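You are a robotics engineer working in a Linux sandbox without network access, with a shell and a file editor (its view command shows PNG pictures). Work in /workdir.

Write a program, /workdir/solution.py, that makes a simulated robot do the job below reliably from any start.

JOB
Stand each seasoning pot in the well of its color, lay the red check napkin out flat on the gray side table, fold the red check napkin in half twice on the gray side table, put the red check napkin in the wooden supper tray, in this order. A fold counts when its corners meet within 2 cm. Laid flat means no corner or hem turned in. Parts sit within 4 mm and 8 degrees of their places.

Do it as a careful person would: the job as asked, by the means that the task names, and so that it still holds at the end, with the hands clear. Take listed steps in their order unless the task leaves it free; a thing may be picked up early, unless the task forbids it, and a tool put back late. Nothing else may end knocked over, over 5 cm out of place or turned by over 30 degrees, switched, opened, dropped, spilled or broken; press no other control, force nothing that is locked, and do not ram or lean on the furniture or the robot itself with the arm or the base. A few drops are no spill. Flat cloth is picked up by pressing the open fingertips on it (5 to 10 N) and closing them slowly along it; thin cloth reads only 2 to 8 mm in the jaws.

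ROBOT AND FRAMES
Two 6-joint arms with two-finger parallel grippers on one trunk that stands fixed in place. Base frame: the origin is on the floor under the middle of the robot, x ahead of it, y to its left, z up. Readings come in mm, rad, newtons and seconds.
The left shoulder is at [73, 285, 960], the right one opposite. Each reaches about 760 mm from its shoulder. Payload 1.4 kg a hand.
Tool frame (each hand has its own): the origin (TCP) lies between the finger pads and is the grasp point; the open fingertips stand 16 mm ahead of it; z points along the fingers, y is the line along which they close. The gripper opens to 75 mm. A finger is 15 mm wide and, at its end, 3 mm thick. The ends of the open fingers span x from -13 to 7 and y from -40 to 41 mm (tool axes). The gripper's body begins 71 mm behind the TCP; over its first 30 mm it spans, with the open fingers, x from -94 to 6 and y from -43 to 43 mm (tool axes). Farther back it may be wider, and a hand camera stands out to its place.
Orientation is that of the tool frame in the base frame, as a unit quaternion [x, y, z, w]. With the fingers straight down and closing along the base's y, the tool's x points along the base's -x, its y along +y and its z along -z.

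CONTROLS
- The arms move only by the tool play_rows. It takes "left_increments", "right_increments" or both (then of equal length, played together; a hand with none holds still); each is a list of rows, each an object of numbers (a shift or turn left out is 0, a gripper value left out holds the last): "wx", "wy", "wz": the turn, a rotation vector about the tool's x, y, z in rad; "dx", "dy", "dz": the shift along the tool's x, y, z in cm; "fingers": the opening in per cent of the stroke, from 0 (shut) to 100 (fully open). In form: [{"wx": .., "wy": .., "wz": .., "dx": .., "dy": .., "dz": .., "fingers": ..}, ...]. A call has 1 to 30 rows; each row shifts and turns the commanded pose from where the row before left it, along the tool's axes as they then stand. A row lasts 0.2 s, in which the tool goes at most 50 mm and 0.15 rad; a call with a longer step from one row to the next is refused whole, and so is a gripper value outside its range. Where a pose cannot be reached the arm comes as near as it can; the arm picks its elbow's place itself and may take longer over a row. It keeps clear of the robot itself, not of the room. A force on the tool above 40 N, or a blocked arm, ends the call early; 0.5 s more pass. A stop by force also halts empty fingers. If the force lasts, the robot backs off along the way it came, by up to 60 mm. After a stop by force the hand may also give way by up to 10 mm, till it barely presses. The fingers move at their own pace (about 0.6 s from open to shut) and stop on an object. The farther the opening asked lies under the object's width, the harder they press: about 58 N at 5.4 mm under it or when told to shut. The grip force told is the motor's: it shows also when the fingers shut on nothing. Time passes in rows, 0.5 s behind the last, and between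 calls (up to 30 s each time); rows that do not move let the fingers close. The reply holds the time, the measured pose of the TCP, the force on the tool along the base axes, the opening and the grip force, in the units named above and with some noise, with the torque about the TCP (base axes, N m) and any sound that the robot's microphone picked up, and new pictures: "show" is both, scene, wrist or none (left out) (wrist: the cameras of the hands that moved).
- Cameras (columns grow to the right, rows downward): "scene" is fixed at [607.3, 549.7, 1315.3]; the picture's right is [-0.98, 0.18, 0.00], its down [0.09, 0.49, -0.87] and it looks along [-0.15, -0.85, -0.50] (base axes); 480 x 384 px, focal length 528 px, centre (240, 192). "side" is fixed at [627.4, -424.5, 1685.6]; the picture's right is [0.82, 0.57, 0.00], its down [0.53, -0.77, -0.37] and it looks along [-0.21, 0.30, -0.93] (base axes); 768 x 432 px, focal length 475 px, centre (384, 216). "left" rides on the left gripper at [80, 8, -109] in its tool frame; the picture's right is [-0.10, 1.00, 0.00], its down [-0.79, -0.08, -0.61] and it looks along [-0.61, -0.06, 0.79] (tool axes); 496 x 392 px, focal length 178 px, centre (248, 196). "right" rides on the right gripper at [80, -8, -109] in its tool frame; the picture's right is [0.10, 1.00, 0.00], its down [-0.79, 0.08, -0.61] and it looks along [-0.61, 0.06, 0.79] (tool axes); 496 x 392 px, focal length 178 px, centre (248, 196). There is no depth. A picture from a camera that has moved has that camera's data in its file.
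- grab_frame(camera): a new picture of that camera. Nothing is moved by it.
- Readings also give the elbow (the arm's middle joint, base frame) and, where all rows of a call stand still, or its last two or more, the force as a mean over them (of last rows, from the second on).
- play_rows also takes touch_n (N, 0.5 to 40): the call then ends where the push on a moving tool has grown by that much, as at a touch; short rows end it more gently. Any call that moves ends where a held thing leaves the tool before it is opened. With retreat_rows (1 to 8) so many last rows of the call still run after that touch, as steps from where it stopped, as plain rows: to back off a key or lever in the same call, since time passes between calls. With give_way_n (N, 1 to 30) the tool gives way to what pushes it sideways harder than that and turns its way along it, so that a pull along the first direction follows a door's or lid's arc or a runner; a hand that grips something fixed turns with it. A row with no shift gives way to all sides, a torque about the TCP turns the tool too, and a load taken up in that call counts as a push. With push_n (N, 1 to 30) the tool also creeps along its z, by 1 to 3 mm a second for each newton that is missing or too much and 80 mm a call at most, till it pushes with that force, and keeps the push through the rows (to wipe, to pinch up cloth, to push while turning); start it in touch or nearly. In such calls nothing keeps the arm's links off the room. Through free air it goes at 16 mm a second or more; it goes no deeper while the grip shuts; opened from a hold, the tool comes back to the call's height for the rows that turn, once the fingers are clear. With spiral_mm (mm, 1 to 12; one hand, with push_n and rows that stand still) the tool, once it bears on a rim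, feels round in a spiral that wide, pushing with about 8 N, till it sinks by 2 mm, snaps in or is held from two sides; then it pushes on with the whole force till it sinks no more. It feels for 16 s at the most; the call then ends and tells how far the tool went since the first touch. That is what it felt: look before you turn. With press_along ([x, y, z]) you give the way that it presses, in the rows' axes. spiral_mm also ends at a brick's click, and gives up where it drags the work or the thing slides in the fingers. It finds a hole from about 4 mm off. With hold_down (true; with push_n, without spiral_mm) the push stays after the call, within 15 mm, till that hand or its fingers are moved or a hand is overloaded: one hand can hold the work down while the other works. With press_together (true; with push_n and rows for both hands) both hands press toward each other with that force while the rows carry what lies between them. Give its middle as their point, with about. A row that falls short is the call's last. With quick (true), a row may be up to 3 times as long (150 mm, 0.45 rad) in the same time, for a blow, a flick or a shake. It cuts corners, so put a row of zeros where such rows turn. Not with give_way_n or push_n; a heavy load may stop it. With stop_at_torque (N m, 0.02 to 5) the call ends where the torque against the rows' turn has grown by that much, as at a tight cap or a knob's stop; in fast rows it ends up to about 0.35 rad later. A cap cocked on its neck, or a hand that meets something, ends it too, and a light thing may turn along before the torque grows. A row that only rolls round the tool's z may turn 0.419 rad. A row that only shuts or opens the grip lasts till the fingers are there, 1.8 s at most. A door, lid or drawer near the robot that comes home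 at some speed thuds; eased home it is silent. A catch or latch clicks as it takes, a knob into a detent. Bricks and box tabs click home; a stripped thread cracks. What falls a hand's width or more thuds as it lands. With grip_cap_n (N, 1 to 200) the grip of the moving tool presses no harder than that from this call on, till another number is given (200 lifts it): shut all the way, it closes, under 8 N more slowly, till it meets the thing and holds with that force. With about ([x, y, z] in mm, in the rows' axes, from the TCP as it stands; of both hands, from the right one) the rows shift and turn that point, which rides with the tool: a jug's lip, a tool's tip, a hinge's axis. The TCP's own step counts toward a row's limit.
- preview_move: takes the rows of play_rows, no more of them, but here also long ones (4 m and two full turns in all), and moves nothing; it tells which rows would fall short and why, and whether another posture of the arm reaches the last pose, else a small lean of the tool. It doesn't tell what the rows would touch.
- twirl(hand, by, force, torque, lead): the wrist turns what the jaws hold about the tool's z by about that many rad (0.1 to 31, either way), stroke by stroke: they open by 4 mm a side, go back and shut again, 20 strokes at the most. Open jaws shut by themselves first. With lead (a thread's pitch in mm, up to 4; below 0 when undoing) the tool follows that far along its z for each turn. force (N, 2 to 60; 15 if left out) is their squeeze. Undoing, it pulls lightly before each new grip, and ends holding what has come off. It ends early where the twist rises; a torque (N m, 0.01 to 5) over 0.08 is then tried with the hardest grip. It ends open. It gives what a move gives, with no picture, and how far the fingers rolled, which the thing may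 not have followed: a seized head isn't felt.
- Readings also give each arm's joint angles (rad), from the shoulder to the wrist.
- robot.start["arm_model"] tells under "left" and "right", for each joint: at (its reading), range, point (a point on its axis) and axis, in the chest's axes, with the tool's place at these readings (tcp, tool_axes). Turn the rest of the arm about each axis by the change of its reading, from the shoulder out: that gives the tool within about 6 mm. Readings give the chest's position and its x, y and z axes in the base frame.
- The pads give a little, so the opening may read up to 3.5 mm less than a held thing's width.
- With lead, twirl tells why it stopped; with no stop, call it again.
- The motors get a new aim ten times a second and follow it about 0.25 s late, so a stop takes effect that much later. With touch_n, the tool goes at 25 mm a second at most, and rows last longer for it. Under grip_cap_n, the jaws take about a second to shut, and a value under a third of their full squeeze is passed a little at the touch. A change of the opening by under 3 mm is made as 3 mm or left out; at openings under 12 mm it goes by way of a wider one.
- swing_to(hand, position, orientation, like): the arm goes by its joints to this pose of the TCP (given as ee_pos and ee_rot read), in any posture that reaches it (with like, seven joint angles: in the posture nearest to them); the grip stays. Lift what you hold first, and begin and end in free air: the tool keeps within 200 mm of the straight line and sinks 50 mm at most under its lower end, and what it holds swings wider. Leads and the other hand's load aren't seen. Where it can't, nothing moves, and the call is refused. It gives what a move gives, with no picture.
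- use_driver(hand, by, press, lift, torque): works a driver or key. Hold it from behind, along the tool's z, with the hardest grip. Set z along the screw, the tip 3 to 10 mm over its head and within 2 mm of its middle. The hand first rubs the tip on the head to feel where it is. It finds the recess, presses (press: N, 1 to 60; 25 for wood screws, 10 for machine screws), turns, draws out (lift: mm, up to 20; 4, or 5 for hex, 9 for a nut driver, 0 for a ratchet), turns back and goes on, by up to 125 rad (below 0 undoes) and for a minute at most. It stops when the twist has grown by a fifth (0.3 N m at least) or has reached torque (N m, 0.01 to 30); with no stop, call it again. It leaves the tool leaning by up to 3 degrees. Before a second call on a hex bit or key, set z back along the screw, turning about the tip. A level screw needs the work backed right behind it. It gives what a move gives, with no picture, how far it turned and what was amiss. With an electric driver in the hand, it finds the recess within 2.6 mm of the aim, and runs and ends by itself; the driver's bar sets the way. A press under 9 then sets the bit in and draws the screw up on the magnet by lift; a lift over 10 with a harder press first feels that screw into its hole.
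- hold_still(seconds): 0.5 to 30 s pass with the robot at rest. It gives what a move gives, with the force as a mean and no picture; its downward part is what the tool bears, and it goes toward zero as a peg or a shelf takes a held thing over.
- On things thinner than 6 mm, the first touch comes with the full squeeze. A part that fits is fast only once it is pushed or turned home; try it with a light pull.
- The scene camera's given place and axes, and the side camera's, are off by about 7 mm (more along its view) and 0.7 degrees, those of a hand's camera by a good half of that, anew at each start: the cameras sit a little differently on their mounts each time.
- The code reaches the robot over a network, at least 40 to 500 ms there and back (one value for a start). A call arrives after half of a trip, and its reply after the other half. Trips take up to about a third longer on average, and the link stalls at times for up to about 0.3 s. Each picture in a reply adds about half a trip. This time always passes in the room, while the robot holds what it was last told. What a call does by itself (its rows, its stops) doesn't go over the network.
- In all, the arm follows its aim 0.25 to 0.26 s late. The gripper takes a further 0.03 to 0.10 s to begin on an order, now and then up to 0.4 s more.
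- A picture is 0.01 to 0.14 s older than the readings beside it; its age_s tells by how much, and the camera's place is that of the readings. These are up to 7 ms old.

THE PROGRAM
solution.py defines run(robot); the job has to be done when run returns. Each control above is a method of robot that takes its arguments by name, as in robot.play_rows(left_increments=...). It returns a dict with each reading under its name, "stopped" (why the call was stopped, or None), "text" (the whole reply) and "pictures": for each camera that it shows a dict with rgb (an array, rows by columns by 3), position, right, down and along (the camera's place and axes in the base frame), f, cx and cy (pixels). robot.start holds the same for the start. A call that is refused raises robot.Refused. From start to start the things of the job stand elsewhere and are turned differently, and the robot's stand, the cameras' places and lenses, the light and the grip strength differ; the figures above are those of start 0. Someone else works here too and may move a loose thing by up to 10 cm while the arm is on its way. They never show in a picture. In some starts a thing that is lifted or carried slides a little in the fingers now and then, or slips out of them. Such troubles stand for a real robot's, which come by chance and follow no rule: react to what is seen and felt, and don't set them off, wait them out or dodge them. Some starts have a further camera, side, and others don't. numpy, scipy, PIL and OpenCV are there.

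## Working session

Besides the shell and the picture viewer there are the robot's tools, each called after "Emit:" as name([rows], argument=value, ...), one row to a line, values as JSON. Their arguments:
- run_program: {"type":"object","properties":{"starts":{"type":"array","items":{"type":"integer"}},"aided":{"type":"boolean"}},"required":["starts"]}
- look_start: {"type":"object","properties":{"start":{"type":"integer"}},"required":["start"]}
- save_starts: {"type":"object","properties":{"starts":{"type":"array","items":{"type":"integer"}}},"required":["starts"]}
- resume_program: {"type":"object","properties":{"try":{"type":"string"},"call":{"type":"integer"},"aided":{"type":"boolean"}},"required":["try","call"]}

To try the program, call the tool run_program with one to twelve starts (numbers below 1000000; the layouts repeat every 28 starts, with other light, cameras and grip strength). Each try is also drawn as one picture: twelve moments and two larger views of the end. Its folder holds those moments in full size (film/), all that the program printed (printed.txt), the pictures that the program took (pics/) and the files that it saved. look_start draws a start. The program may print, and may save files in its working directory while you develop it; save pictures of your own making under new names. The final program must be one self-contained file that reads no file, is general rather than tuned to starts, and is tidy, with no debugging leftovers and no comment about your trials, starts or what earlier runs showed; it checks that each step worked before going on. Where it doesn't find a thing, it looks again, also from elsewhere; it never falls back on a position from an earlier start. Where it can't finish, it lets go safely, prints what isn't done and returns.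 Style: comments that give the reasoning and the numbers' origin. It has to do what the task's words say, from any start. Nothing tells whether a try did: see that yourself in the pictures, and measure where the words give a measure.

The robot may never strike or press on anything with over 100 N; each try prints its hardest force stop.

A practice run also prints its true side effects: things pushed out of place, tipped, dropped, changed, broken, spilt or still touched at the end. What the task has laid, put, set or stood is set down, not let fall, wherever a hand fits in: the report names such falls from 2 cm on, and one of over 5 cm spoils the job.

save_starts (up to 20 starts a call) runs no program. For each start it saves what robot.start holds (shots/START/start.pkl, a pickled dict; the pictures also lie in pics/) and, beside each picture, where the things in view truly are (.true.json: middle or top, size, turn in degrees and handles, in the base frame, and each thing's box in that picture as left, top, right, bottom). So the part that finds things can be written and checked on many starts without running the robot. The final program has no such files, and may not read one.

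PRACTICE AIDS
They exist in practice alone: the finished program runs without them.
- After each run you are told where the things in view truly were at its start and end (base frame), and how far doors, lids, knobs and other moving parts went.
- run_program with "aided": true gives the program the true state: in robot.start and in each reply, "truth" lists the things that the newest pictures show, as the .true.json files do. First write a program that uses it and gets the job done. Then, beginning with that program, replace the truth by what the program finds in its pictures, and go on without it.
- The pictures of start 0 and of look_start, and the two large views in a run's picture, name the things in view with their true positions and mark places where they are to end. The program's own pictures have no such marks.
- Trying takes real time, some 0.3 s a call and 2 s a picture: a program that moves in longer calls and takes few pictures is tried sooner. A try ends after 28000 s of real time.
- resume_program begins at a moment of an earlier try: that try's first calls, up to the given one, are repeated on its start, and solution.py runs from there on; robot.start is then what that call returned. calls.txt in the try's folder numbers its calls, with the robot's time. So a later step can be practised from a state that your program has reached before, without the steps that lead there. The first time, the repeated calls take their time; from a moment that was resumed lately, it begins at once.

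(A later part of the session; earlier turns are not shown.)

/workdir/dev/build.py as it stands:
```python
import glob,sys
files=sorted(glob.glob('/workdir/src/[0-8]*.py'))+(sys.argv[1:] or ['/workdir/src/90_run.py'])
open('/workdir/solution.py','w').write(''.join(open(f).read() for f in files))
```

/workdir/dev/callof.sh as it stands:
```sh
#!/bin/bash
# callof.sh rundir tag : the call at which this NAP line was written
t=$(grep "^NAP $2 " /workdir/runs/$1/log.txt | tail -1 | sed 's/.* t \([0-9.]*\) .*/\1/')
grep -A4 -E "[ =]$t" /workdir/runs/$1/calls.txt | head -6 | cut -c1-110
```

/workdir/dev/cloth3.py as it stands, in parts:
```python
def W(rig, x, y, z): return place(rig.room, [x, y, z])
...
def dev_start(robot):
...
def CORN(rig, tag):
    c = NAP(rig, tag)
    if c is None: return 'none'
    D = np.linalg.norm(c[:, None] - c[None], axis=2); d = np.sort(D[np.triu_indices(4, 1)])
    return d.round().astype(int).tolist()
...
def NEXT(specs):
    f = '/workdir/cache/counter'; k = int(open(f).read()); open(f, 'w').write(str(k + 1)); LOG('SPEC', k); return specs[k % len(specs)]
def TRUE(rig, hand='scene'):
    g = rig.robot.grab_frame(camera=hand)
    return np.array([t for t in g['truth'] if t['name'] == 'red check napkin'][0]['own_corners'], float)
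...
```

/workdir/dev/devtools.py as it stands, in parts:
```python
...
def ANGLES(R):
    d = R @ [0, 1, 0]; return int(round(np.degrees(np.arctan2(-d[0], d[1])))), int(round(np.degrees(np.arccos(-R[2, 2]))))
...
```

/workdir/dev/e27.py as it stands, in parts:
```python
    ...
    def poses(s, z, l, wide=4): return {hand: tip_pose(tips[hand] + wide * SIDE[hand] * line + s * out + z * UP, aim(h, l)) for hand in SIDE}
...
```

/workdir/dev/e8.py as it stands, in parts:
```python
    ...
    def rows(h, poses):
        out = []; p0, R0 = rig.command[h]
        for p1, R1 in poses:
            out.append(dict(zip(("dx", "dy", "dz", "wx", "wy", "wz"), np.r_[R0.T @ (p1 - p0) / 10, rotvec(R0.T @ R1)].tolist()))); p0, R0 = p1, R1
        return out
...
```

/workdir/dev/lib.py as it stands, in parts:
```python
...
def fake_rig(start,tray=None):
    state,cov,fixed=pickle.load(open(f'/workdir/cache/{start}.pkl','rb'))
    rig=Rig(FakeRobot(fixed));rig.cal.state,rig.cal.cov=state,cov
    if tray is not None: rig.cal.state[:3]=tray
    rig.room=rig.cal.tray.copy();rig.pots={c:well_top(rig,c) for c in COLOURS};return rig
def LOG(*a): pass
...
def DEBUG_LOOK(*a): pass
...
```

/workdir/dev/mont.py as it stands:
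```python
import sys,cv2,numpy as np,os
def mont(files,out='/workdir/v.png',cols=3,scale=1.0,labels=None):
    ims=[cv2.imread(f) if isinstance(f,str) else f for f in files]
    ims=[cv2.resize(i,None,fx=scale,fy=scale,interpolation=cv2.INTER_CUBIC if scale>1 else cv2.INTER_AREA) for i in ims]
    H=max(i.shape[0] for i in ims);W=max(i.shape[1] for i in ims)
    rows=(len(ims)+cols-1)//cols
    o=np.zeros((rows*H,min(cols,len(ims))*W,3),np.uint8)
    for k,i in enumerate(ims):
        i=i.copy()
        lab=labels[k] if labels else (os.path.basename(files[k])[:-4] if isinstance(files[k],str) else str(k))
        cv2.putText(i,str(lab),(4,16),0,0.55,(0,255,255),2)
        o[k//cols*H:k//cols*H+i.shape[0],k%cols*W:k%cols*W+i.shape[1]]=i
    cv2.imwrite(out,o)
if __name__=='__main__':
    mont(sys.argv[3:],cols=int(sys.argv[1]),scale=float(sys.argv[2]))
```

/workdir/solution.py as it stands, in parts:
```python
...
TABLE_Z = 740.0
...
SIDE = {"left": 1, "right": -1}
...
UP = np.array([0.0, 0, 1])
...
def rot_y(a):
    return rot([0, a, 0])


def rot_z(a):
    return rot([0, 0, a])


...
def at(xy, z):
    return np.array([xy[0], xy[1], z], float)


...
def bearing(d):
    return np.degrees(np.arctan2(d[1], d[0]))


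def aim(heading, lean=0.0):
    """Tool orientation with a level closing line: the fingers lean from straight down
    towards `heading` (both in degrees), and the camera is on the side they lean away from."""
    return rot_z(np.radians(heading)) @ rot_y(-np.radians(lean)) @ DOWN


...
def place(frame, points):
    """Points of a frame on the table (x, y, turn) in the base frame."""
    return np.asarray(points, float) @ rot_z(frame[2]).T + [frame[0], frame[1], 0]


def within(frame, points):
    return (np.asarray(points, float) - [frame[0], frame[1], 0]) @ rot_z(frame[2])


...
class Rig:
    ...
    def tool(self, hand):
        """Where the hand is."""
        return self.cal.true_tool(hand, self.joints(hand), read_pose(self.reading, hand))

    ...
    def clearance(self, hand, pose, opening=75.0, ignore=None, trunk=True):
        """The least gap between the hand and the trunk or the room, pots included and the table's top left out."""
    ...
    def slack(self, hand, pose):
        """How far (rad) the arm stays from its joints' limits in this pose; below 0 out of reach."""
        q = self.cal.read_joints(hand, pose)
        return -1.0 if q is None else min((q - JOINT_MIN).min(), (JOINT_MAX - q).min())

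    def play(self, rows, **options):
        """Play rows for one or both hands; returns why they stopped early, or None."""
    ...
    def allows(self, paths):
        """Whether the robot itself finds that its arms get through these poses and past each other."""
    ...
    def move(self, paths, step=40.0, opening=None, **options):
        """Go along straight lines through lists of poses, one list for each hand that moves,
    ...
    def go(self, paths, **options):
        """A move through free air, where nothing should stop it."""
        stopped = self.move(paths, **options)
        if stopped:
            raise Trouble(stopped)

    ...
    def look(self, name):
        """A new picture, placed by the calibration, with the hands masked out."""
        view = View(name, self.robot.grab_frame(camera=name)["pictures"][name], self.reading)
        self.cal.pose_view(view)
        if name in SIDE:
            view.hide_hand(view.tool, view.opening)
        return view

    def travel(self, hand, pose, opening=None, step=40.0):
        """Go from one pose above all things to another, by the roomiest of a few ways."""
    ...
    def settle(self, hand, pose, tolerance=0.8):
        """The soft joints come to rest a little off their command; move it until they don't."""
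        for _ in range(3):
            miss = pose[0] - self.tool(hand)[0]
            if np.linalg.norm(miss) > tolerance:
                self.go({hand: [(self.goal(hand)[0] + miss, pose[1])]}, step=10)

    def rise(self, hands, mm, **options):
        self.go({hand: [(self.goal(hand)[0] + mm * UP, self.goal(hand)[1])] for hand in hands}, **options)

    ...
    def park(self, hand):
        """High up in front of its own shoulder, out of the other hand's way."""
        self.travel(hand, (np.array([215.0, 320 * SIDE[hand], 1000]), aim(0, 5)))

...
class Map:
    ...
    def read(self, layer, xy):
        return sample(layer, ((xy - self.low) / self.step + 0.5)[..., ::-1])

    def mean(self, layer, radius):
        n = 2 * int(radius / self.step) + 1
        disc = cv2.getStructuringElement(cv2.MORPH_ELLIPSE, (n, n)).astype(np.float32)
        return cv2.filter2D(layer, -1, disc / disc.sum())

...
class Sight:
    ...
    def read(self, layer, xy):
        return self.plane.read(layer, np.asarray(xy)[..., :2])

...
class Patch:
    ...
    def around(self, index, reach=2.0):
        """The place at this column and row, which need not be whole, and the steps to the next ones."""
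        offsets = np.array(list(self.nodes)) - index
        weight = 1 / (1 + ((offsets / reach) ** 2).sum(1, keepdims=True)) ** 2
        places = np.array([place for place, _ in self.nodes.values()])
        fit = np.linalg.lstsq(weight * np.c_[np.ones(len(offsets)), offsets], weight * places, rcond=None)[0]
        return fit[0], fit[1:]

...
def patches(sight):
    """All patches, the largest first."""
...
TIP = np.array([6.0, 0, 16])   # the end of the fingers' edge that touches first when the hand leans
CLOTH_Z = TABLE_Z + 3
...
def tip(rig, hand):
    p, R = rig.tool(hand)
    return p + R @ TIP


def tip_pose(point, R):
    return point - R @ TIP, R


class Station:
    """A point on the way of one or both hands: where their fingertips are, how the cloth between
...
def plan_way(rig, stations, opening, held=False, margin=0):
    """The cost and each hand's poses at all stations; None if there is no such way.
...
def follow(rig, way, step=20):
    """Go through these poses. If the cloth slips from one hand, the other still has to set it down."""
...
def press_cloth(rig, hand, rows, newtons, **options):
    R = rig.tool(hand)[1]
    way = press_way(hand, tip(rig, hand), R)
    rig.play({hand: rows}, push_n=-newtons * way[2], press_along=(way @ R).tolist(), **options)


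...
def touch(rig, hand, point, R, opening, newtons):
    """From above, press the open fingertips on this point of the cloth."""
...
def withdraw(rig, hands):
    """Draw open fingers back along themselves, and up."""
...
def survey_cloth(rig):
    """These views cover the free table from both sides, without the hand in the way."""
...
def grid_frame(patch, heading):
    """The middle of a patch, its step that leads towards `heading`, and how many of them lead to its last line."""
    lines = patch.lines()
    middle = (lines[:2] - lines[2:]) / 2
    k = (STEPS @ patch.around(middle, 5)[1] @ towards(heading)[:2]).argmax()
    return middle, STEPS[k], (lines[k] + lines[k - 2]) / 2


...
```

View /workdir/v.png

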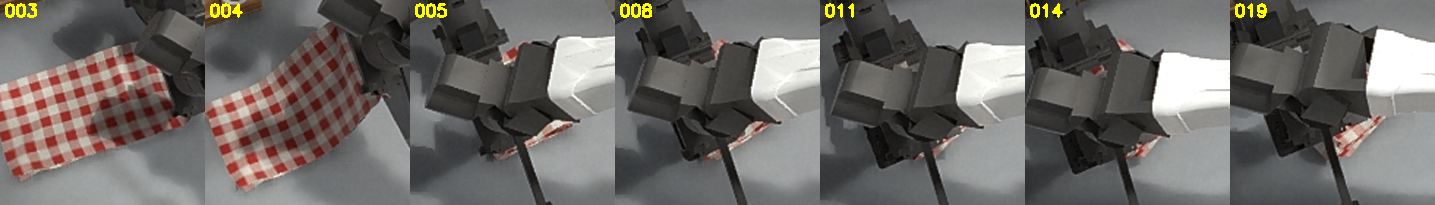

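```bash
cd /workdir; cat > dev/e38.py <<'E'
CAL_RUN = '076'
X = np.array([1., 0, 0]); Y = np.array([0, 1., 0])
def RT(hand, lean, tilt):   # closing along x; tilt>0: fingers point to +x
    return rot_y(-np.radians(tilt)) @ aim(-90 * SIDE[hand], lean)
def tow(rig, hand, point, shift):
    R = aim(0, 12)
    rig.travel(hand, tip_pose(point + 50 * UP, R), opening=75)
    touch(rig, hand, point, R, 75, 5)
    n = int(np.linalg.norm(shift) / 5) + 1; d = shift @ rig.tool(hand)[1] / 10 / n
    press_cloth(rig, hand, [dict(dx=d[0], dy=d[1], dz=d[2])] * n, 5)
    rig.rise([hand], 70); rig.look(hand)
def face_grip(rig, hand, point, R, opening=56):
    """point: on the table's edge"""
    n = R[:, 1] * np.sign(R[2, 1])
    low = point - 6 * X - 20 * UP + opening / 2 * n
    rig.travel(hand, tip_pose(low - 25 * X + 90 * UP, R), opening=opening)
    rig.go({hand: [tip_pose(low - 28 * X, R), tip_pose(low, R)]}, step=15); rig.settle(hand, tip_pose(low, R), 1.5); rig.look(hand)
    end = point - 5 * X + 2 * UP; k = 8; d = (end - low) @ rig.tool(hand)[1] / 10 / k
    rig.play({hand: [dict(dx=d[0], dy=d[1], dz=d[2], fingers=o / .75) for o in np.linspace(opening, 0, k + 1)[1:]]})
    LOG('   edge', hand, rig.opening(hand), within(rig.room, tip(rig, hand))); rig.look(hand)
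    return end
def run(robot):
    rig = dev_start(robot)
    sp = NEXT(eval(open('/workdir/cache/specs').read())); LOG(sp)
    c = TRUE(rig) + [3, 0, 0]; order = np.argsort(c[:, 0]); near = c[order[:2]]; edge = W(rig, -250, 0, 0)[0]
    yl = near[:, 1].min() - 8; yr = c[order[2:], 1].mean() - 125; x0 = near[:, 0].mean()
    tow(rig, 'right', at([x0 + 55, (yl + yr) / 2], CLOTH_Z), (edge - sp['over'] - x0) * X); rig.park('right'); DEBUG_LOOK(rig, 'towed')
    L, TL = sp['lean'], sp['tilt0']; P = {}
    for hand, y in zip(SIDE, (yl, yr)):
        for dx in (-50, 0, 50): LOG('   allows', hand, dx, rig.allows({hand: [tip_pose(at([edge + dx - 15, y], 830), RT(hand, L, TL)), tip_pose(at([edge + dx - 15, y], 740), RT(hand, L, TL))]}))
    for hand, y in zip(SIDE, (yl, yr)):
        P[hand] = face_grip(rig, hand, at([edge, y], TABLE_Z), RT(hand, L, TL))
    DEBUG_LOOK(rig, 'bitten')
    follow(rig, [{h: tip_pose(P[h] + dx * X + z * UP, RT(h, L, t)) for h in SIDE} for dx, z, t in ((0, 40, TL), (5, 90, 30), (15, 130, 15))], step=15)
    DEBUG_LOOK(rig, 'up'); c = TRUE(rig) + [3, 0, 0]; far = c[order[2:]].mean(0)
    T = {h: at([far[0] - sp['short'], P[h][1]], CLOTH_Z) for h in SIDE}
    way = [{h: tip_pose(T[h] + dx * X + (z + sp['z']) * UP, RT(h, L, sp['tilt'] * s)) for h in SIDE} for dx, z, s in ((-80, 112, 0), (-45, 88, .5), (-15, 50, 1), (0, 0, 1))]
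    follow(rig, way, step=15)
    for h in SIDE: rig.settle(h, way[-1][h], 1.5)
    DEBUG_LOOK(rig, 'over'); LOG('   tips', [within(rig.room, tip(rig, h)) for h in SIDE])
    for h in SIDE: rig.look(h)
    for opening, dx, dz in sp['release']:
        n = 5; o0 = {h: rig.opening(h) for h in SIDE}; rows = {}
        for h in SIDE:
            d = (dx * X + dz * UP) @ rig.tool(h)[1] / 10 / n
            rows[h] = [dict(dx=d[0], dy=d[1], dz=d[2], fingers=o / .75) for o in np.linspace(max(o0[h], min(opening, 12)), opening, n)]
        rig.play(rows); DEBUG_LOOK(rig, 'step')
        for h in SIDE: rig.look(h)
    rig.rise(SIDE, 50); 
    for h in SIDE: rig.look(h)
    rig.look('scene'); print(sp, CORN(rig, 'done'))
E
cat > cache/specs <<'E'
[dict(over=24,lean=33,tilt0=45,short=15,z=8,tilt=-20,release=[(24,10,0),(24,25,8)])]
E
echo 0 > cache/counter; python3 dev/build.py dev/devtools.py dev/cloth3.py dev/e38.py; python3 -m py_compile solution.py; cd dev; python3 - <<'E'
from lib import *
for tx,ty in [(530,-380),(480,-330),(530,-480),(580,-330)]:
  rig=fake_rig(14,[tx,ty,0])
  for h,y in (('left',370),('right',262)):
    print(tx,ty,h,[(L,T,round(rig.slack(h,P),2),round(rig.clearance(h,P,56))) for L,T in ((33,45),(33,35),(20,45)) for P in [tip_pose(place(rig.room,[-265,y,740]),rot_y(-np.radians(T))@aim(-90*SIDE[h],L))]])
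E
```

```text
530 -380 left [(33, 45, np.float64(0.43), -55), (33, 35, np.float64(0.47), -30), (20, 45, np.float64(0.64), -62)]
530 -380 right [(33, 45, np.float64(-0.19), -51), (33, 35, np.float64(0.01), -23), (20, 45, np.float64(0.14), -60)]
480 -330 left [(33, 45, np.float64(0.2), -107), (33, 35, np.float64(0.21), -82), (20, 45, np.float64(0.42), -113)]
480 -330 right [(33, 45, np.float64(0.12), -107), (33, 35, np.float64(0.12), -81), (20, 45, np.float64(0.33), -113)]
530 -480 left [(33, 45, np.float64(0.86), -56), (33, 35, np.float64(0.89), -32), (20, 45, np.float64(0.91), -62)]
530 -480 right [(33, 45, np.float64(-2.32), -26), (33, 35, -1.0, -3), (20, 45, -1.0, -49)]
580 -330 left [(33, 45, np.float64(0.33), 0), (33, 35, np.float64(0.38), 26), (20, 45, np.float64(0.49), -9)]
580 -330 right [(33, 45, np.float64(0.23), 1), (33, 35, np.float64(0.29), 28), (20, 45, np.float64(0.39), -7)]
```

```bash
cd /workdir; dev/callof.sh 076_start108 fold1 | head -1; dev/callof.sh 076_start107 fold1 | head -1; dev/callof.sh 076_start106 fold1 | head -1; cat > dev/e39.py <<'E'
CAL_RUN = '076'
def swivel(rig, sight, turn, goal):
    patch = sight.patches[0]
    middle, left, _ = grid_frame(patch, 90); _, out, _ = grid_frame(patch, 0)
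    centre, steps = patch.around(middle, 5); centre = at(centre, CLOTH_Z)
    line = bearing(left @ steps); turn = turn + 90 - line
    pins = {h: at(patch.around(middle + SIDE[h] * (7.5 * left - np.sign(turn) * 2.5 * out))[0], CLOTH_Z) for h in SIDE}
    def stations(depth):
        return [Station({h: centre + s * (goal - centre) + rot_z(np.radians(s * turn)) @ (p - centre) - depth[h] * UP for h, p in pins.items()},
                        rot_z(np.radians(line + s * turn)), 0.5) for s in np.linspace(0, 1, 7)]
    plan = plan_way(rig, stations({h: 0 for h in SIDE}), 10)
    LOG('SWIVEL', plan and round(plan[0]), plan and [[ANGLES(p[h][1]) for p in plan[1][::3]] for h in SIDE])
    way = plan[1]; depth = {}
    for h in SIDE:
        p, R = way[0][h]
        rig.travel(h, (p + 60 * UP, R), opening=0)
        rig.go({h: [(p + 8 * UP, R)]}, step=12); rig.settle(h, (p + 8 * UP, R), 1.5)
        press_cloth(rig, h, [{}] * 6, 4); depth[h] = CLOTH_Z - tip(rig, h)[2] + 5
        LOG('   pin', h, tip(rig, h) - pins[h])
        rig.move({h: [(p + 15 * UP, R)]}, step=10)
    way = [{h: (p - depth[h] * UP, R) for h, (p, R) in poses.items()} for poses in way]
    for k in range(0, 7, 2):
        follow(rig, way[max(k - 1, 0):k + 1], step=8); LOG('   at', [(tip(rig, h) - (way[k][h][0] + way[k][h][1] @ TIP)) for h in SIDE])
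    withdraw(rig, SIDE)
def run(robot):
    rig = dev_start(robot)
    sight = survey_cloth(rig); a = CORN(rig, 'before')
    swivel(rig, sight, 90, W(rig, -85, 330, CLOTH_Z))
    sight = survey_cloth(rig); print(a[:2], CORN(rig, 'turned')[:2])
E
python3 dev/build.py dev/devtools.py dev/cloth3.py dev/e39.py; python3 -m py_compile solution.py
```

```text
328 522.0 s play_rows
497 825.8 s play_rows
354 613.8 s play_rows
```

```bash
cd /workdir && ls src dev | head -150 && wc -l src/*.py && cat dev/e39.py
```

```text
dev:
base0.py
build.py
calfit.pkl
calfit.py
callof.sh
calmodel.py
caps.pkl
caps.py
caps2.pkl
cloth0.py
cloth1.py
cloth2.py
cloth3.py
cu.py
devtools.py
e1.py
e10.py
e11.py
e12.py
e13.py
e14.py
e15.py
e16.py
e17.py
e18.py
e19.py
e2.py
e20.py
e21.py
e22.py
e23.py
e24.py
e25.py
e26.py
e27.py
e28.py
e29.py
e3.py
e30.py
e31.py
e32.py
e33.py
e34.py
e35.py
e36.py
e37.py
e38.py
e39.py
e4.py
e5.py
e6.py
e7.py
e8.py
e9.py
hang.py
heaps.py
kin.py
kin0.py
lat.py
lib.py
mont.py
obs.pkl
ops.py
ov.py
pots0.py
pv.py
seq.py
show.sh
specs
src_backup_040
states.py
surveys.pkl
t.py
t10.py
t11.py
t12.py
t13.py
t14.py
t15.py
t16.py
t17.py
t18.py
t19.py
t2.py
t20.py
t21.py
t22.py
t23.py
t24.py
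t25.py
t26.py
t27.out
t27.py
t28.py
t29.py
t3.py
t30.py
t31.py
t32.py
t33.py
t34.py
t35.py
t36.py
t37.py
t38.py
t39.py
t4.py
t40.py
t5.py
t6.py
t7.py
t8.py
t9.py
two.sh
vis0.py

src:
10_geometry.py
20_view.py
30_calib.py
40_rig.py
50_potsight.py
55_pots.py
60_clothsight.py
70_clothmoves.py
75_spread.py
80_fold.py
  196 src/10_geometry.py
  101 src/20_view.py
  232 src/30_calib.py
  240 src/40_rig.py
  167 src/50_potsight.py
  182 src/55_pots.py
  160 src/60_clothsight.py
  251 src/70_clothmoves.py
  239 src/75_spread.py
   97 src/80_fold.py
 1865 total
CAL_RUN = '076'
def swivel(rig, sight, turn, goal):
    patch = sight.patches[0]
    middle, left, _ = grid_frame(patch, 90); _, out, _ = grid_frame(patch, 0)
    centre, steps = patch.around(middle, 5); centre = at(centre, CLOTH_Z)
    line = bearing(left @ steps); turn = turn + 90 - line
    pins = {h: at(patch.around(middle + SIDE[h] * (7.5 * left - np.sign(turn) * 2.5 * out))[0], CLOTH_Z) for h in SIDE}
    def stations(depth):
        return [Station({h: centre + s * (goal - centre) + rot_z(np.radians(s * turn)) @ (p - centre) - depth[h] * UP for h, p in pins.items()},
                        rot_z(np.radians(line + s * turn)), 0.5) for s in np.linspace(0, 1, 7)]
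    plan = plan_way(rig, stations({h: 0 for h in SIDE}), 10)
    LOG('SWIVEL', plan and round(plan[0]), plan and [[ANGLES(p[h][1]) for p in plan[1][::3]] for h in SIDE])
    way = plan[1]; depth = {}
    for h in SIDE:
        p, R = way[0][h]
        rig.travel(h, (p + 60 * UP, R), opening=0)
        rig.go({h: [(p + 8 * UP, R)]}, step=12); rig.settle(h, (p + 8 * UP, R), 1.5)
        press_cloth(rig, h, [{}] * 6, 4); depth[h] = CLOTH_Z - tip(rig, h)[2] + 5
        LOG('   pin', h, tip(rig, h) - pins[h])
        rig.move({h: [(p + 15 * UP, R)]}, step=10)
    way = [{h: (p - depth[h] * UP, R) for h, (p, R) in poses.items()} for poses in way]
    for k in range(0, 7, 2):
        follow(rig, way[max(k - 1, 0):k + 1], step=8); LOG('   at', [(tip(rig, h) - (way[k][h][0] + way[k][h][1] @ TIP)) for h in SIDE])
    withdraw(rig, SIDE)
def run(robot):
    rig = dev_start(robot)
    sight = survey_cloth(rig); a = CORN(rig, 'before')
    swivel(rig, sight, 90, W(rig, -85, 330, CLOTH_Z))
    sight = survey_cloth(rig); print(a[:2], CORN(rig, 'turned')[:2])
```

Emit:
resume_program(try="076_start108", call=328, aided=true)

```text
start 108: the program ran to its end; ended at 601 s after 42 calls; force stops 0; side effects: none; picture: runs/083_start108/film.png
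truly, at the start (base frame, mm): white seasoning pot middle [388.0, -359.0, 768.0], turned -174.0 degrees; black seasoning pot middle [417.0, -159.0, 768.0], turned 23.0 degrees; red seasoning pot middle [397.0, -442.0, 768.0], turned -106.0 degrees; green seasoning pot middle [351.0, -240.0, 768.0], turned 18.0 degrees; red check napkin middle [528.0, 26.0, 759.0], its own corners [[471.0, 19.0, 745.0], [530.0, -49.0, 741.0], [580.0, -23.0, 745.0], [505.0, 168.0, 742.0]], 23% lying open; gray side table top [535.0, 115.0, 740.0], turned -90.0 degrees; wooden supper tray top [607.0, -330.0, 745.0], turned -90.0 degrees; wooden supper tray middle [580.0, -330.0, 752.0], turned -90.0 degrees; piston ring middle [470.0, 220.0, 744.0], turned -90.0 degrees; hand wheel middle [397.0, 335.0, 747.0], turned -90.0 degrees; roll of ground lamb middle [560.0, 217.0, 777.0], turned -90.0 degrees; piston middle [475.0, 305.0, 757.0], turned -90.0 degrees; small ceramic coaster middle [560.0, 217.0, 743.0], turned 0.0 degrees; stuffer barrel middle [560.0, 299.0, 782.0], turned -90.0 degrees; stuffing nozzle middle [400.0, 432.0, 750.0], turned 0.0 degrees
truly, at the end (base frame, mm): white seasoning pot middle [469.0, -249.0, 774.0], turned 171.0 degrees; black seasoning pot middle [469.0, -302.0, 774.0], turned 23.0 degrees; red seasoning pot middle [470.0, -356.0, 774.0], turned -31.0 degrees; green seasoning pot middle [470.0, -411.0, 774.0], turned 18.0 degrees; red check napkin middle [508.0, -2.0, 743.0], its own corners [[366.0, -71.0, 741.0], [647.0, -66.0, 741.0], [651.0, -72.0, 741.0], [363.0, -74.0, 745.0]], 48% lying open; gray side table top [535.0, 115.0, 740.0], turned -90.0 degrees; wooden supper tray top [607.0, -330.0, 745.0], turned -90.0 degrees; hand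 wheel middle [397.0, 335.0, 747.0], turned -90.0 degrees; stuffing nozzle middle [400.0, 432.0, 750.0], turned 0.0 degrees; piston middle [475.0, 305.0, 757.0], turned -90.0 degrees; piston ring middle [470.0, 220.0, 744.0], turned -90.0 degrees; spindle holder middle [405.0, 540.0, 755.0], turned -90.0 degrees; stuffer barrel middle [560.0, 299.0, 782.0], turned -90.0 degrees; stuffer base middle [523.0, 435.0, 820.0], turned -90.0 degrees; roll of ground lamb middle [560.0, 217.0, 777.0], turned -90.0 degrees; wooden supper tray middle [580.0, -330.0, 752.0], turned -90.0 degrees
[7, 8] [6, 7]
```

```bash
cd /workdir && cat runs/083_start108/printed.txt | tail -30; cat src/70_clothmoves.py src/80_fold.py
```

```text
[7, 8] [6, 7]


# ------------------------------------------------------------- handling cloth
TIP = np.array([6.0, 0, 16])   # the end of the fingers' edge that touches first when the hand leans
CLOTH_Z = TABLE_Z + 3
# The orientations a hand may take, as heading, lean and tilt in the frame of the cloth it holds.
# The ridge that a pinch raises runs along that frame's x at the headings 0 and 180.
ANGLE_GRID = np.mgrid[-180:180:15, 4:69:8, -45:46:15].reshape(3, -1).T
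TURNS = np.array([aim(heading, lean) @ rot_x(np.radians(tilt)) for heading, lean, tilt in ANGLE_GRID])
HOVER = 80.0   # over the cloth, where a hand is clear of any heap
PINCH_OPENING, RIDGE_OPENING = 44.0, 73.0
BARRED = 1e4   # the cost of what cannot be done


def degrees_between(A, B):
    """The angles between all orientations of one stack and all of another."""
    return np.degrees(np.arccos(np.clip((A.reshape(-1, 9) @ B.reshape(-1, 9).T - 1) / 2, -1, 1)))


def tip(rig, hand):
    p, R = rig.tool(hand)
    return p + R @ TIP


def tip_pose(point, R):
    return point - R @ TIP, R


class Station:
    """A point on the way of one or both hands: where their fingertips are, how the cloth between
    the fingers is turned, and how much it matters that they don't twist it. The hands in `strokes` bear
    on the table, and need room along a straight stroke from there: upwards for a pinch, which takes
    both fingertips, or sideways for smoothing, which takes the one that goes ahead."""

    def __init__(self, tips, frame, care=1.0, strokes=()):
        self.tips, self.frame, self.care, self.strokes = tips, frame, care, dict(strokes)

    def choices(self, rig, hand, opening):
        """The orientations that the arm reaches and that have room, their costs, and the arm's balls."""
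        stroke, across = self.strokes.get(hand, np.zeros(3)), TURNS[:, :, 1] @ self.frame.T
        if stroke[2]:
            k = np.flatnonzero((ANGLE_GRID[:, 2] == 0) & (ANGLE_GRID[:, 1] > 10))
        else:
            k, opening = np.flatnonzero((across @ stroke) * across[:, 2] < 1), 25
        points = [self.tips[hand] + s * self.strokes[hand] for s in (1, 0.5) if hand in self.strokes] + [self.tips[hand]]
        for point in points:
            p, R = tip_pose(point, self.frame @ TURNS[k])
            q = posture(hand, p - rig.cal.shift(hand, R), R)[0] - rig.cal.joint_error(hand, HOME_JOINTS)
            reached = np.minimum(q - JOINT_MIN, JOINT_MAX - q).min(1) > 0.06
            k, elbow = k[reached], q[reached, 2]
        poses = [tip_pose(point, self.frame @ TURNS[k]) for point in points]
        gap = np.min([np.minimum(rig.clearance(hand, pose, opening), over_work(rig, hand_points(hand, pose, opening)))
                      for pose in poses], 0)
        twist, _, tilt = np.degrees(np.arcsin(TURNS[k, :, 1].T.clip(-1, 1)))
        cost = (self.care * ((twist / 20) ** 2 + (tilt / 35) ** 2) + ((ANGLE_GRID[k, 1] - 12) / 30) ** 2
                + 4 * ramp(elbow, 0.85, 0.55) + 4 * ramp(gap, 16, 4))
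        balls = np.concatenate([arm_balls(hand, pose) for pose in poses[::-1]], -2)
        return poses[0][1][gap > 4], cost[gap > 4], balls[gap > 4]


def over_work(rig, points):
    """The least gap between a hand's points and the tray's walls or, but for the fingers, the table."""
    u, v, z = np.moveaxis(within(rig.cal.tray, points), -1, 0)
    outside = np.maximum(abs(u) - TRAY_HALF[0], abs(v) - TRAY_HALF[1])
    inside = np.minimum(BAY_HALF[0] - abs(u - BAY[0]), BAY_HALF[1] - abs(v))
    return np.minimum(np.max([outside, inside, z - TRAY_RIM_Z], 0).min(-1), z[..., FINGER_POINTS:].min(-1) - CLOTH_Z)


def plan_way(rig, stations, opening, held=False, margin=0):
    """The cost and each hand's poses at all stations; None if there is no such way.
    With `held`, the way goes on from the hands' present orientations.

    Each hand's cheapest chain of orientations is found by dynamic programming. The hands take
    turns at it, each keeping clear of the other's last chain."""
    choices = {}
    for i in np.argsort([not station.strokes for station in stations], kind="stable"):
        for hand in stations[i].tips:
            choices[hand, i] = stations[i].choices(rig, hand, opening)
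            if not len(choices[hand, i][0]):
                return None
    hands, chosen, costs = list(stations[-1].tips), {}, {}
    for hand in hands * len(hands):
        total, before, back = np.zeros(1), rig.goal(hand)[1][None] if held else None, {}
        for i in [i for i, station in enumerate(stations) if hand in station.tips]:
            R, cost, balls = choices[hand, i]
            other = OTHER[hand], i
            if other in choices:
                # At first the other hand is only known to need room round its fingertips.
                theirs = choices[other][2]
                gap = gap_between(balls, theirs[chosen[other]] if other in chosen else theirs[0, :1] + [0, 0, 30, 15]) - margin
                cost = cost + 2 * ramp(gap, 15, 0) + np.maximum(-gap, 0) + BARRED * (gap < -6)
            turn = np.zeros((1, len(R))) if before is None else degrees_between(before, R)
            ways = total[:, None] + (turn / 25) ** 2 + BARRED * (turn > 55)
            back[i], total, before = ways.argmin(0), ways.min(0) + cost, R
        k, costs[hand] = total.argmin(), total.min()
        for i in reversed(back):
            chosen[hand, i], k = k, back[i][k]
    if max(costs.values()) > BARRED:
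        return None
    return sum(costs.values()), [{hand: tip_pose(point, choices[hand, i][0][chosen[hand, i]])
                                  for hand, point in station.tips.items()} for i, station in enumerate(stations)]


def taking(tips, frame, care):
    """The stations for pinching these points, one hand after the other. The hand that holds already may lean aside."""
    stations, holding = [], {}
    for hand, point in tips.items():
        stations.append(Station({**holding, hand: point}, frame, 2 * care, {hand: HOVER * UP}))
        holding[hand] = point + 10 * UP
    return stations


def paths(way):
    return {hand: [poses[hand] for poses in way] for hand in way[0]}


def held_way(rig, stations, opening):
    """A way on from here for what the hands hold, which the robot itself agrees with; or None."""
    for margin in (0, 12, 24):
        plan = plan_way(rig, stations, opening, True, margin)
        if plan and rig.allows(paths(plan[1])):
            return plan[1]
    return None


def follow(rig, way, step=20):
    """Go through these poses. If the cloth slips from one hand, the other still has to set it down."""
    while way:
        stopped = rig.move(paths(way), step=step)
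        if not stopped:
            return
        if "left the tool" not in stopped:
            raise Trouble(stopped)
        far = [sum(np.linalg.norm(rig.tool(hand)[0] - poses[hand][0]) for hand in poses) for poses in way]
        way = way[min(np.argmin(far) + 1, len(way) - 1):]


def press_way(hand, point, R):
    """Leaning fingers skid outwards under a push straight down; a push that leans back as much doesn't."""
    out = outward(hand, point)
    return unit(-UP - out * np.tan(0.8 * np.arcsin(R[:, 2] @ out)))


def press_cloth(rig, hand, rows, newtons, **options):
    R = rig.tool(hand)[1]
    way = press_way(hand, tip(rig, hand), R)
    rig.play({hand: rows}, push_n=-newtons * way[2], press_along=(way @ R).tolist(), **options)


def holds_cloth(rig, hand):
    return 0.4 < rig.opening(hand) < 15   # empty fingers read 0, one thickness about 1


def touch(rig, hand, point, R, opening, newtons):
    """From above, press the open fingertips on this point of the cloth."""
    way = press_way(hand, point, R)
    near = tip_pose(point + 5 * way / way[2], R)
    rig.go({hand: [(near[0] + 25 * UP, R)]}, opening=opening)
    rig.go({hand: [near]}, step=12)
    rig.settle(hand, near, 1.5)
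    press_cloth(rig, hand, [{}] * 5, newtons)
    # The soft wrist comes to rest askew, and a finger that bears harder would drag the cloth from under the other.
    tilts = []
    for _ in range(4):
        R = rig.tool(hand)[1]
        tilt = np.arcsin(R[2, 1])
        tilts.append(np.degrees(tilt))
        if abs(tilt) < np.radians(0.25):
            break
        turn = -tilt * np.cross(R[:, 1], UP) @ R
        press_cloth(rig, hand, [dict(zip(("wx", "wy", "wz"), turn.clip(-0.08, 0.08))), {}], newtons, about=TIP.tolist())
    LOG('   pressed', hand, within(rig.room, point)[:2], ANGLES(R), tip(rig, hand) - point, 'tilts', np.array(tilts), rig.reading[hand + '_moment'])


def closing(rig, hand, opening, stride):
    """Rows that close the fingers to this opening, by `stride` mm each."""
    start = min(rig.opening(hand), 75)
    return [{"fingers": mm / 0.75} for mm in np.linspace(start, opening, 2 + int(abs(start - opening) / stride))[1:]]


def pinch(rig, hand, point, R, inward=np.zeros(3)):
    """Press the fingertips on the cloth, shut them and lift a little. True if they hold it.
    The second attempt is firmer, and is made `inward` of the first."""
    for again in (0, 1):
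        touch(rig, hand, point + again * inward, R, PINCH_OPENING + 6 * again, 6 + 3 * again)
        press_cloth(rig, hand, closing(rig, hand, 0, 12), 6 + 3 * again)
        rig.move({hand: [tip_pose(tip(rig, hand) + 8 * UP, R)]}, step=10)
        LOG('   pinched', tip(rig, hand) - point, 'w', rig.opening(hand), 't', rig.reading['t'])
        if holds_cloth(rig, hand):
            return True
    return False


def take_crest(rig, hand, point, R, opening=RIDGE_OPENING, narrow=25, height=13):
    """Raise a ridge and take it by its crest. Shut any further on the table, one finger would
    slip before the other and the upper layer over the lower one, which would spoil a fold."""
    touch(rig, hand, point, R, opening, 8)
    press_cloth(rig, hand, closing(rig, hand, narrow, 12), 8)
    crest = tip_pose(point + (height - 3) * UP, R)
    rig.move({hand: [crest]}, step=10)
    rig.settle(hand, crest, 1)
    rig.play({hand: closing(rig, hand, 0, 4)})
    LOG('   crest', tip(rig, hand) - point, 'w', rig.opening(hand), 't', rig.reading['t'])
    return holds_cloth(rig, hand)


def take(rig, way, opening, sight=None, grab=pinch):
    """Grab the cloth as planned by `taking`. With the `sight` that the plan rests on, each hand first looks
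    from close by where its point really is. Returns the points taken; if one hand fails, both
    let go, and it returns None."""
    hands = list(way[-1])
    turns = {hand: poses[hand][1] for hand, poses in zip(hands, way)}
    points = {hand: poses[hand][0] + poses[hand][1] @ TIP for hand, poses in zip(hands, way)}
    for hand in hands[::-1] if sight else ():
        rig.travel(hand, tip_pose(points[hand] + HOVER * UP, turns[hand]), opening=opening)
        shift, misfit = sight.shift_in(rig.look(hand), points[hand])
        LOG('   close', hand, shift[:2], round(misfit, 2))
        if misfit < 0.2:   # flat cloth matches to 0.05; what stands up does not match at all
            points[hand] = points[hand] + shift
        if hand != hands[0]:
            rig.park(hand)
    for i, hand in enumerate(hands):
        if i:
            follow(rig, [{hands[0]: tip_pose(points[hands[0]] + 10 * UP, way[1][hands[0]][1])}])
        rig.travel(hand, tip_pose(points[hand] + HOVER * UP, turns[hand]), opening=opening)
        if not (rig.allows({hand: [tip_pose(points[hand], turns[hand])]}) and grab(rig, hand, points[hand], turns[hand])):
            let_go(rig, hands[i::-1])
            return None
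    return points


def let_go(rig, hands, opening=36):
    rig.grip({hand: opening for hand in hands})
    withdraw(rig, hands)


def unpinch(rig, hand, stroke):
    """Press, ease the grip and slide along `stroke`, which draws the pinch's ridge flat."""
    press_cloth(rig, hand, [{}] * 4, 5)
    slide = dict(zip(("dx", "dy", "dz"), stroke @ rig.tool(hand)[1] / 120))
    press_cloth(rig, hand, [{"fingers": 14 / 0.75}] + 12 * [slide], 4)


def withdraw(rig, hands):
    """Draw open fingers back along themselves, and up."""
    for hand in hands:
        p, R = rig.tool(hand)
        ways = [[(first, R), (at(first - back * outward(hand, p), max(first[2], 835)), R)]
                for first in (p - 25 * R[:, 2] + 10 * UP, p + 30 * UP) for back in (0, 25, 60, -25)]
        rig.go({hand: max(ways, key=lambda way: min(min(rig.slack(hand, pose), rig.clearance(hand, pose, rig.opening(hand)) / 30, 0.1)
                                                    for pose in way))}, step=20)


# --------------------------------------------------------- folding the napkin
# A pinch across the line of a fold raises a ridge on it. Lifted by that, the napkin hangs in two
# equal halves, and it is laid down with the crease ahead, along this way (travel, height).
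FOLD_LAYING = ((0, 165), (50, 142), (100, 122), (150, 85), (190, 35), (205, 9))
TRAY_LAYING = ((0, 165), (15, 135), (60, 115), (110, 80), (150, 35), (165, 9))


class Laying:
    """Taking a ridge of bearing `line` at `tips`, turning it by `turn`, and laying it down at `end`,
    going towards `lead`. The fingers tilt to point back along the cloth, which then need not bend."""

    def __init__(self, rig, tips, line, turn, end, lead, tilt=40, profile=FOLD_LAYING):
        self.rig, self.line, self.turn, self.lead, self.tilt = rig, line, turn, lead, tilt
        self.points = [end + (s - profile[-1][0]) * towards(lead) + z * UP for s, z in profile]
        self.cost, self.way = plan_way(rig, taking(tips, rot_z(np.radians(line)), 10) + self.stations(tips), RIDGE_OPENING) or (BARRED, None)

    def stations(self, tips):
        middle = sum(tips.values()) / len(tips)

        def station(point, turned, tilted):
            R = rot_z(np.radians(turned * self.turn))
            frame = rot(np.radians(tilted * self.tilt) * np.cross(UP, towards(self.lead))) @ R @ rot_z(np.radians(self.line))
            return Station({hand: point + R @ (p - middle) for hand, p in tips.items()}, frame, 3)

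        up = [station(at(middle + s * (self.points[0] - middle), z), s, 0) for s, z in ((0, 830), (0, 912), (1 / 3, 918), (2 / 3, 918))]
        return up + [station(point, 1, min(i / 3, 1)) for i, point in enumerate(self.points)]

    def run(self, sight, grab=take_crest):
        rig, hands = self.rig, list(self.way[-1])
        LOG('   lay', round(self.cost), 'turn', round(self.turn), 'lead', round(self.lead), within(rig.room, self.points[-1])[:2])
        tips = take(rig, self.way[:len(hands)], RIDGE_OPENING, sight, grab)
        way = tips and held_way(rig, self.stations(tips), 20)
        if not way:
            if tips:
                let_go(rig, hands)
            return False
        follow(rig, way[:5], step=15)
        DEBUG_LOOK(rig, 'hang')
        follow(rig, way[5:], step=15)
        LOG('   end', [int(np.degrees(np.arcsin(rig.tool(hand)[1][2, 1]))) for hand in hands])
        let_go(rig, hands, 16)
        return True


def best(layings):
    layings = sorted(layings, key=lambda laying: laying.cost)
    LOG('   costs', [round(laying.cost) for laying in layings])
    return layings[0] if layings and layings[0].way else None


def grid_frame(patch, heading):
    """The middle of a patch, its step that leads towards `heading`, and how many of them lead to its last line."""
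    lines = patch.lines()
    middle = (lines[:2] - lines[2:]) / 2
    k = (STEPS @ patch.around(middle, 5)[1] @ towards(heading)[:2]).argmax()
    return middle, STEPS[k], (lines[k] + lines[k - 2]) / 2


def folding(rig, tips, line, lead, ends):
    """The best way to fold along the line of this bearing, so that the crease comes to one of the `ends`."""
    lead += np.degrees(rig.room[2])
    return best(Laying(rig, tips, line, wrap(2 * (lead + 90 - line)) / 2, place(rig.room, at(end, CLOTH_Z)), lead) for end in ends)


def first_fold(rig, sight, lead=180):
    patch = sight.patches[0]
    middle, left, _ = grid_frame(patch, 90)
    tips = {hand: at(patch.around(middle + SIDE[hand] * 8 * left)[0], CLOTH_Z) for hand in SIDE}
    LOG('FOLD1', patch.lines(), [within(rig.room, p)[:2] for p in tips.values()])
    laying = folding(rig, tips, bearing(tips["left"] - tips["right"]), lead, [(x, FREE_MIDDLES[0]) for x in ((-205, -175) if lead else (-80,))])
    return bool(laying) and laying.run(sight, pinch)


def second_fold(rig, sight, depth=3.0):
    patch = sight.patches[0]
    middle, out, half = grid_frame(patch, 0)
    point, steps = patch.around(middle + (half - depth) * out, 3)
    LOG('FOLD2', patch.lines(), within(rig.room, at(point, 0))[:2])
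    x = within(rig.room, at(point, 0))[0]
    laying = folding(rig, {"right": at(point, CLOTH_Z + 1)}, bearing(out @ steps), -90, [(x, 225)])
    return bool(laying) and laying.run(sight)


def to_tray(rig, sight, bite=45, narrow=22, height=8):
    patch = sight.patches[0]
    middle, ahead, _ = grid_frame(patch, -90)
    point, steps = patch.around(middle, 3)
    out = unit(at(ahead @ steps, 0))
    edge = at(point, CLOTH_Z + 1) + out * (sight.read(sight.cloth, at(point, 0) + np.arange(120)[:, None] * out) > 0.5).sum()
    LOG('TRAY', patch.lines(), within(rig.room, edge)[:2])
    opening = bite + 12
    lead = -90 + np.degrees(rig.cal.tray[2])
    laying = best(Laying(rig, {"right": edge - (bite - opening / 2) * out}, bearing(out) + 90, wrap(lead - bearing(out)),
                         place(rig.cal.tray, BAY + [0, -60, 4]), lead, tilt, TRAY_LAYING) for tilt in (25,))
    return bool(laying) and laying.run(sight, partial(take_crest, opening=opening, narrow=narrow, height=height))
```

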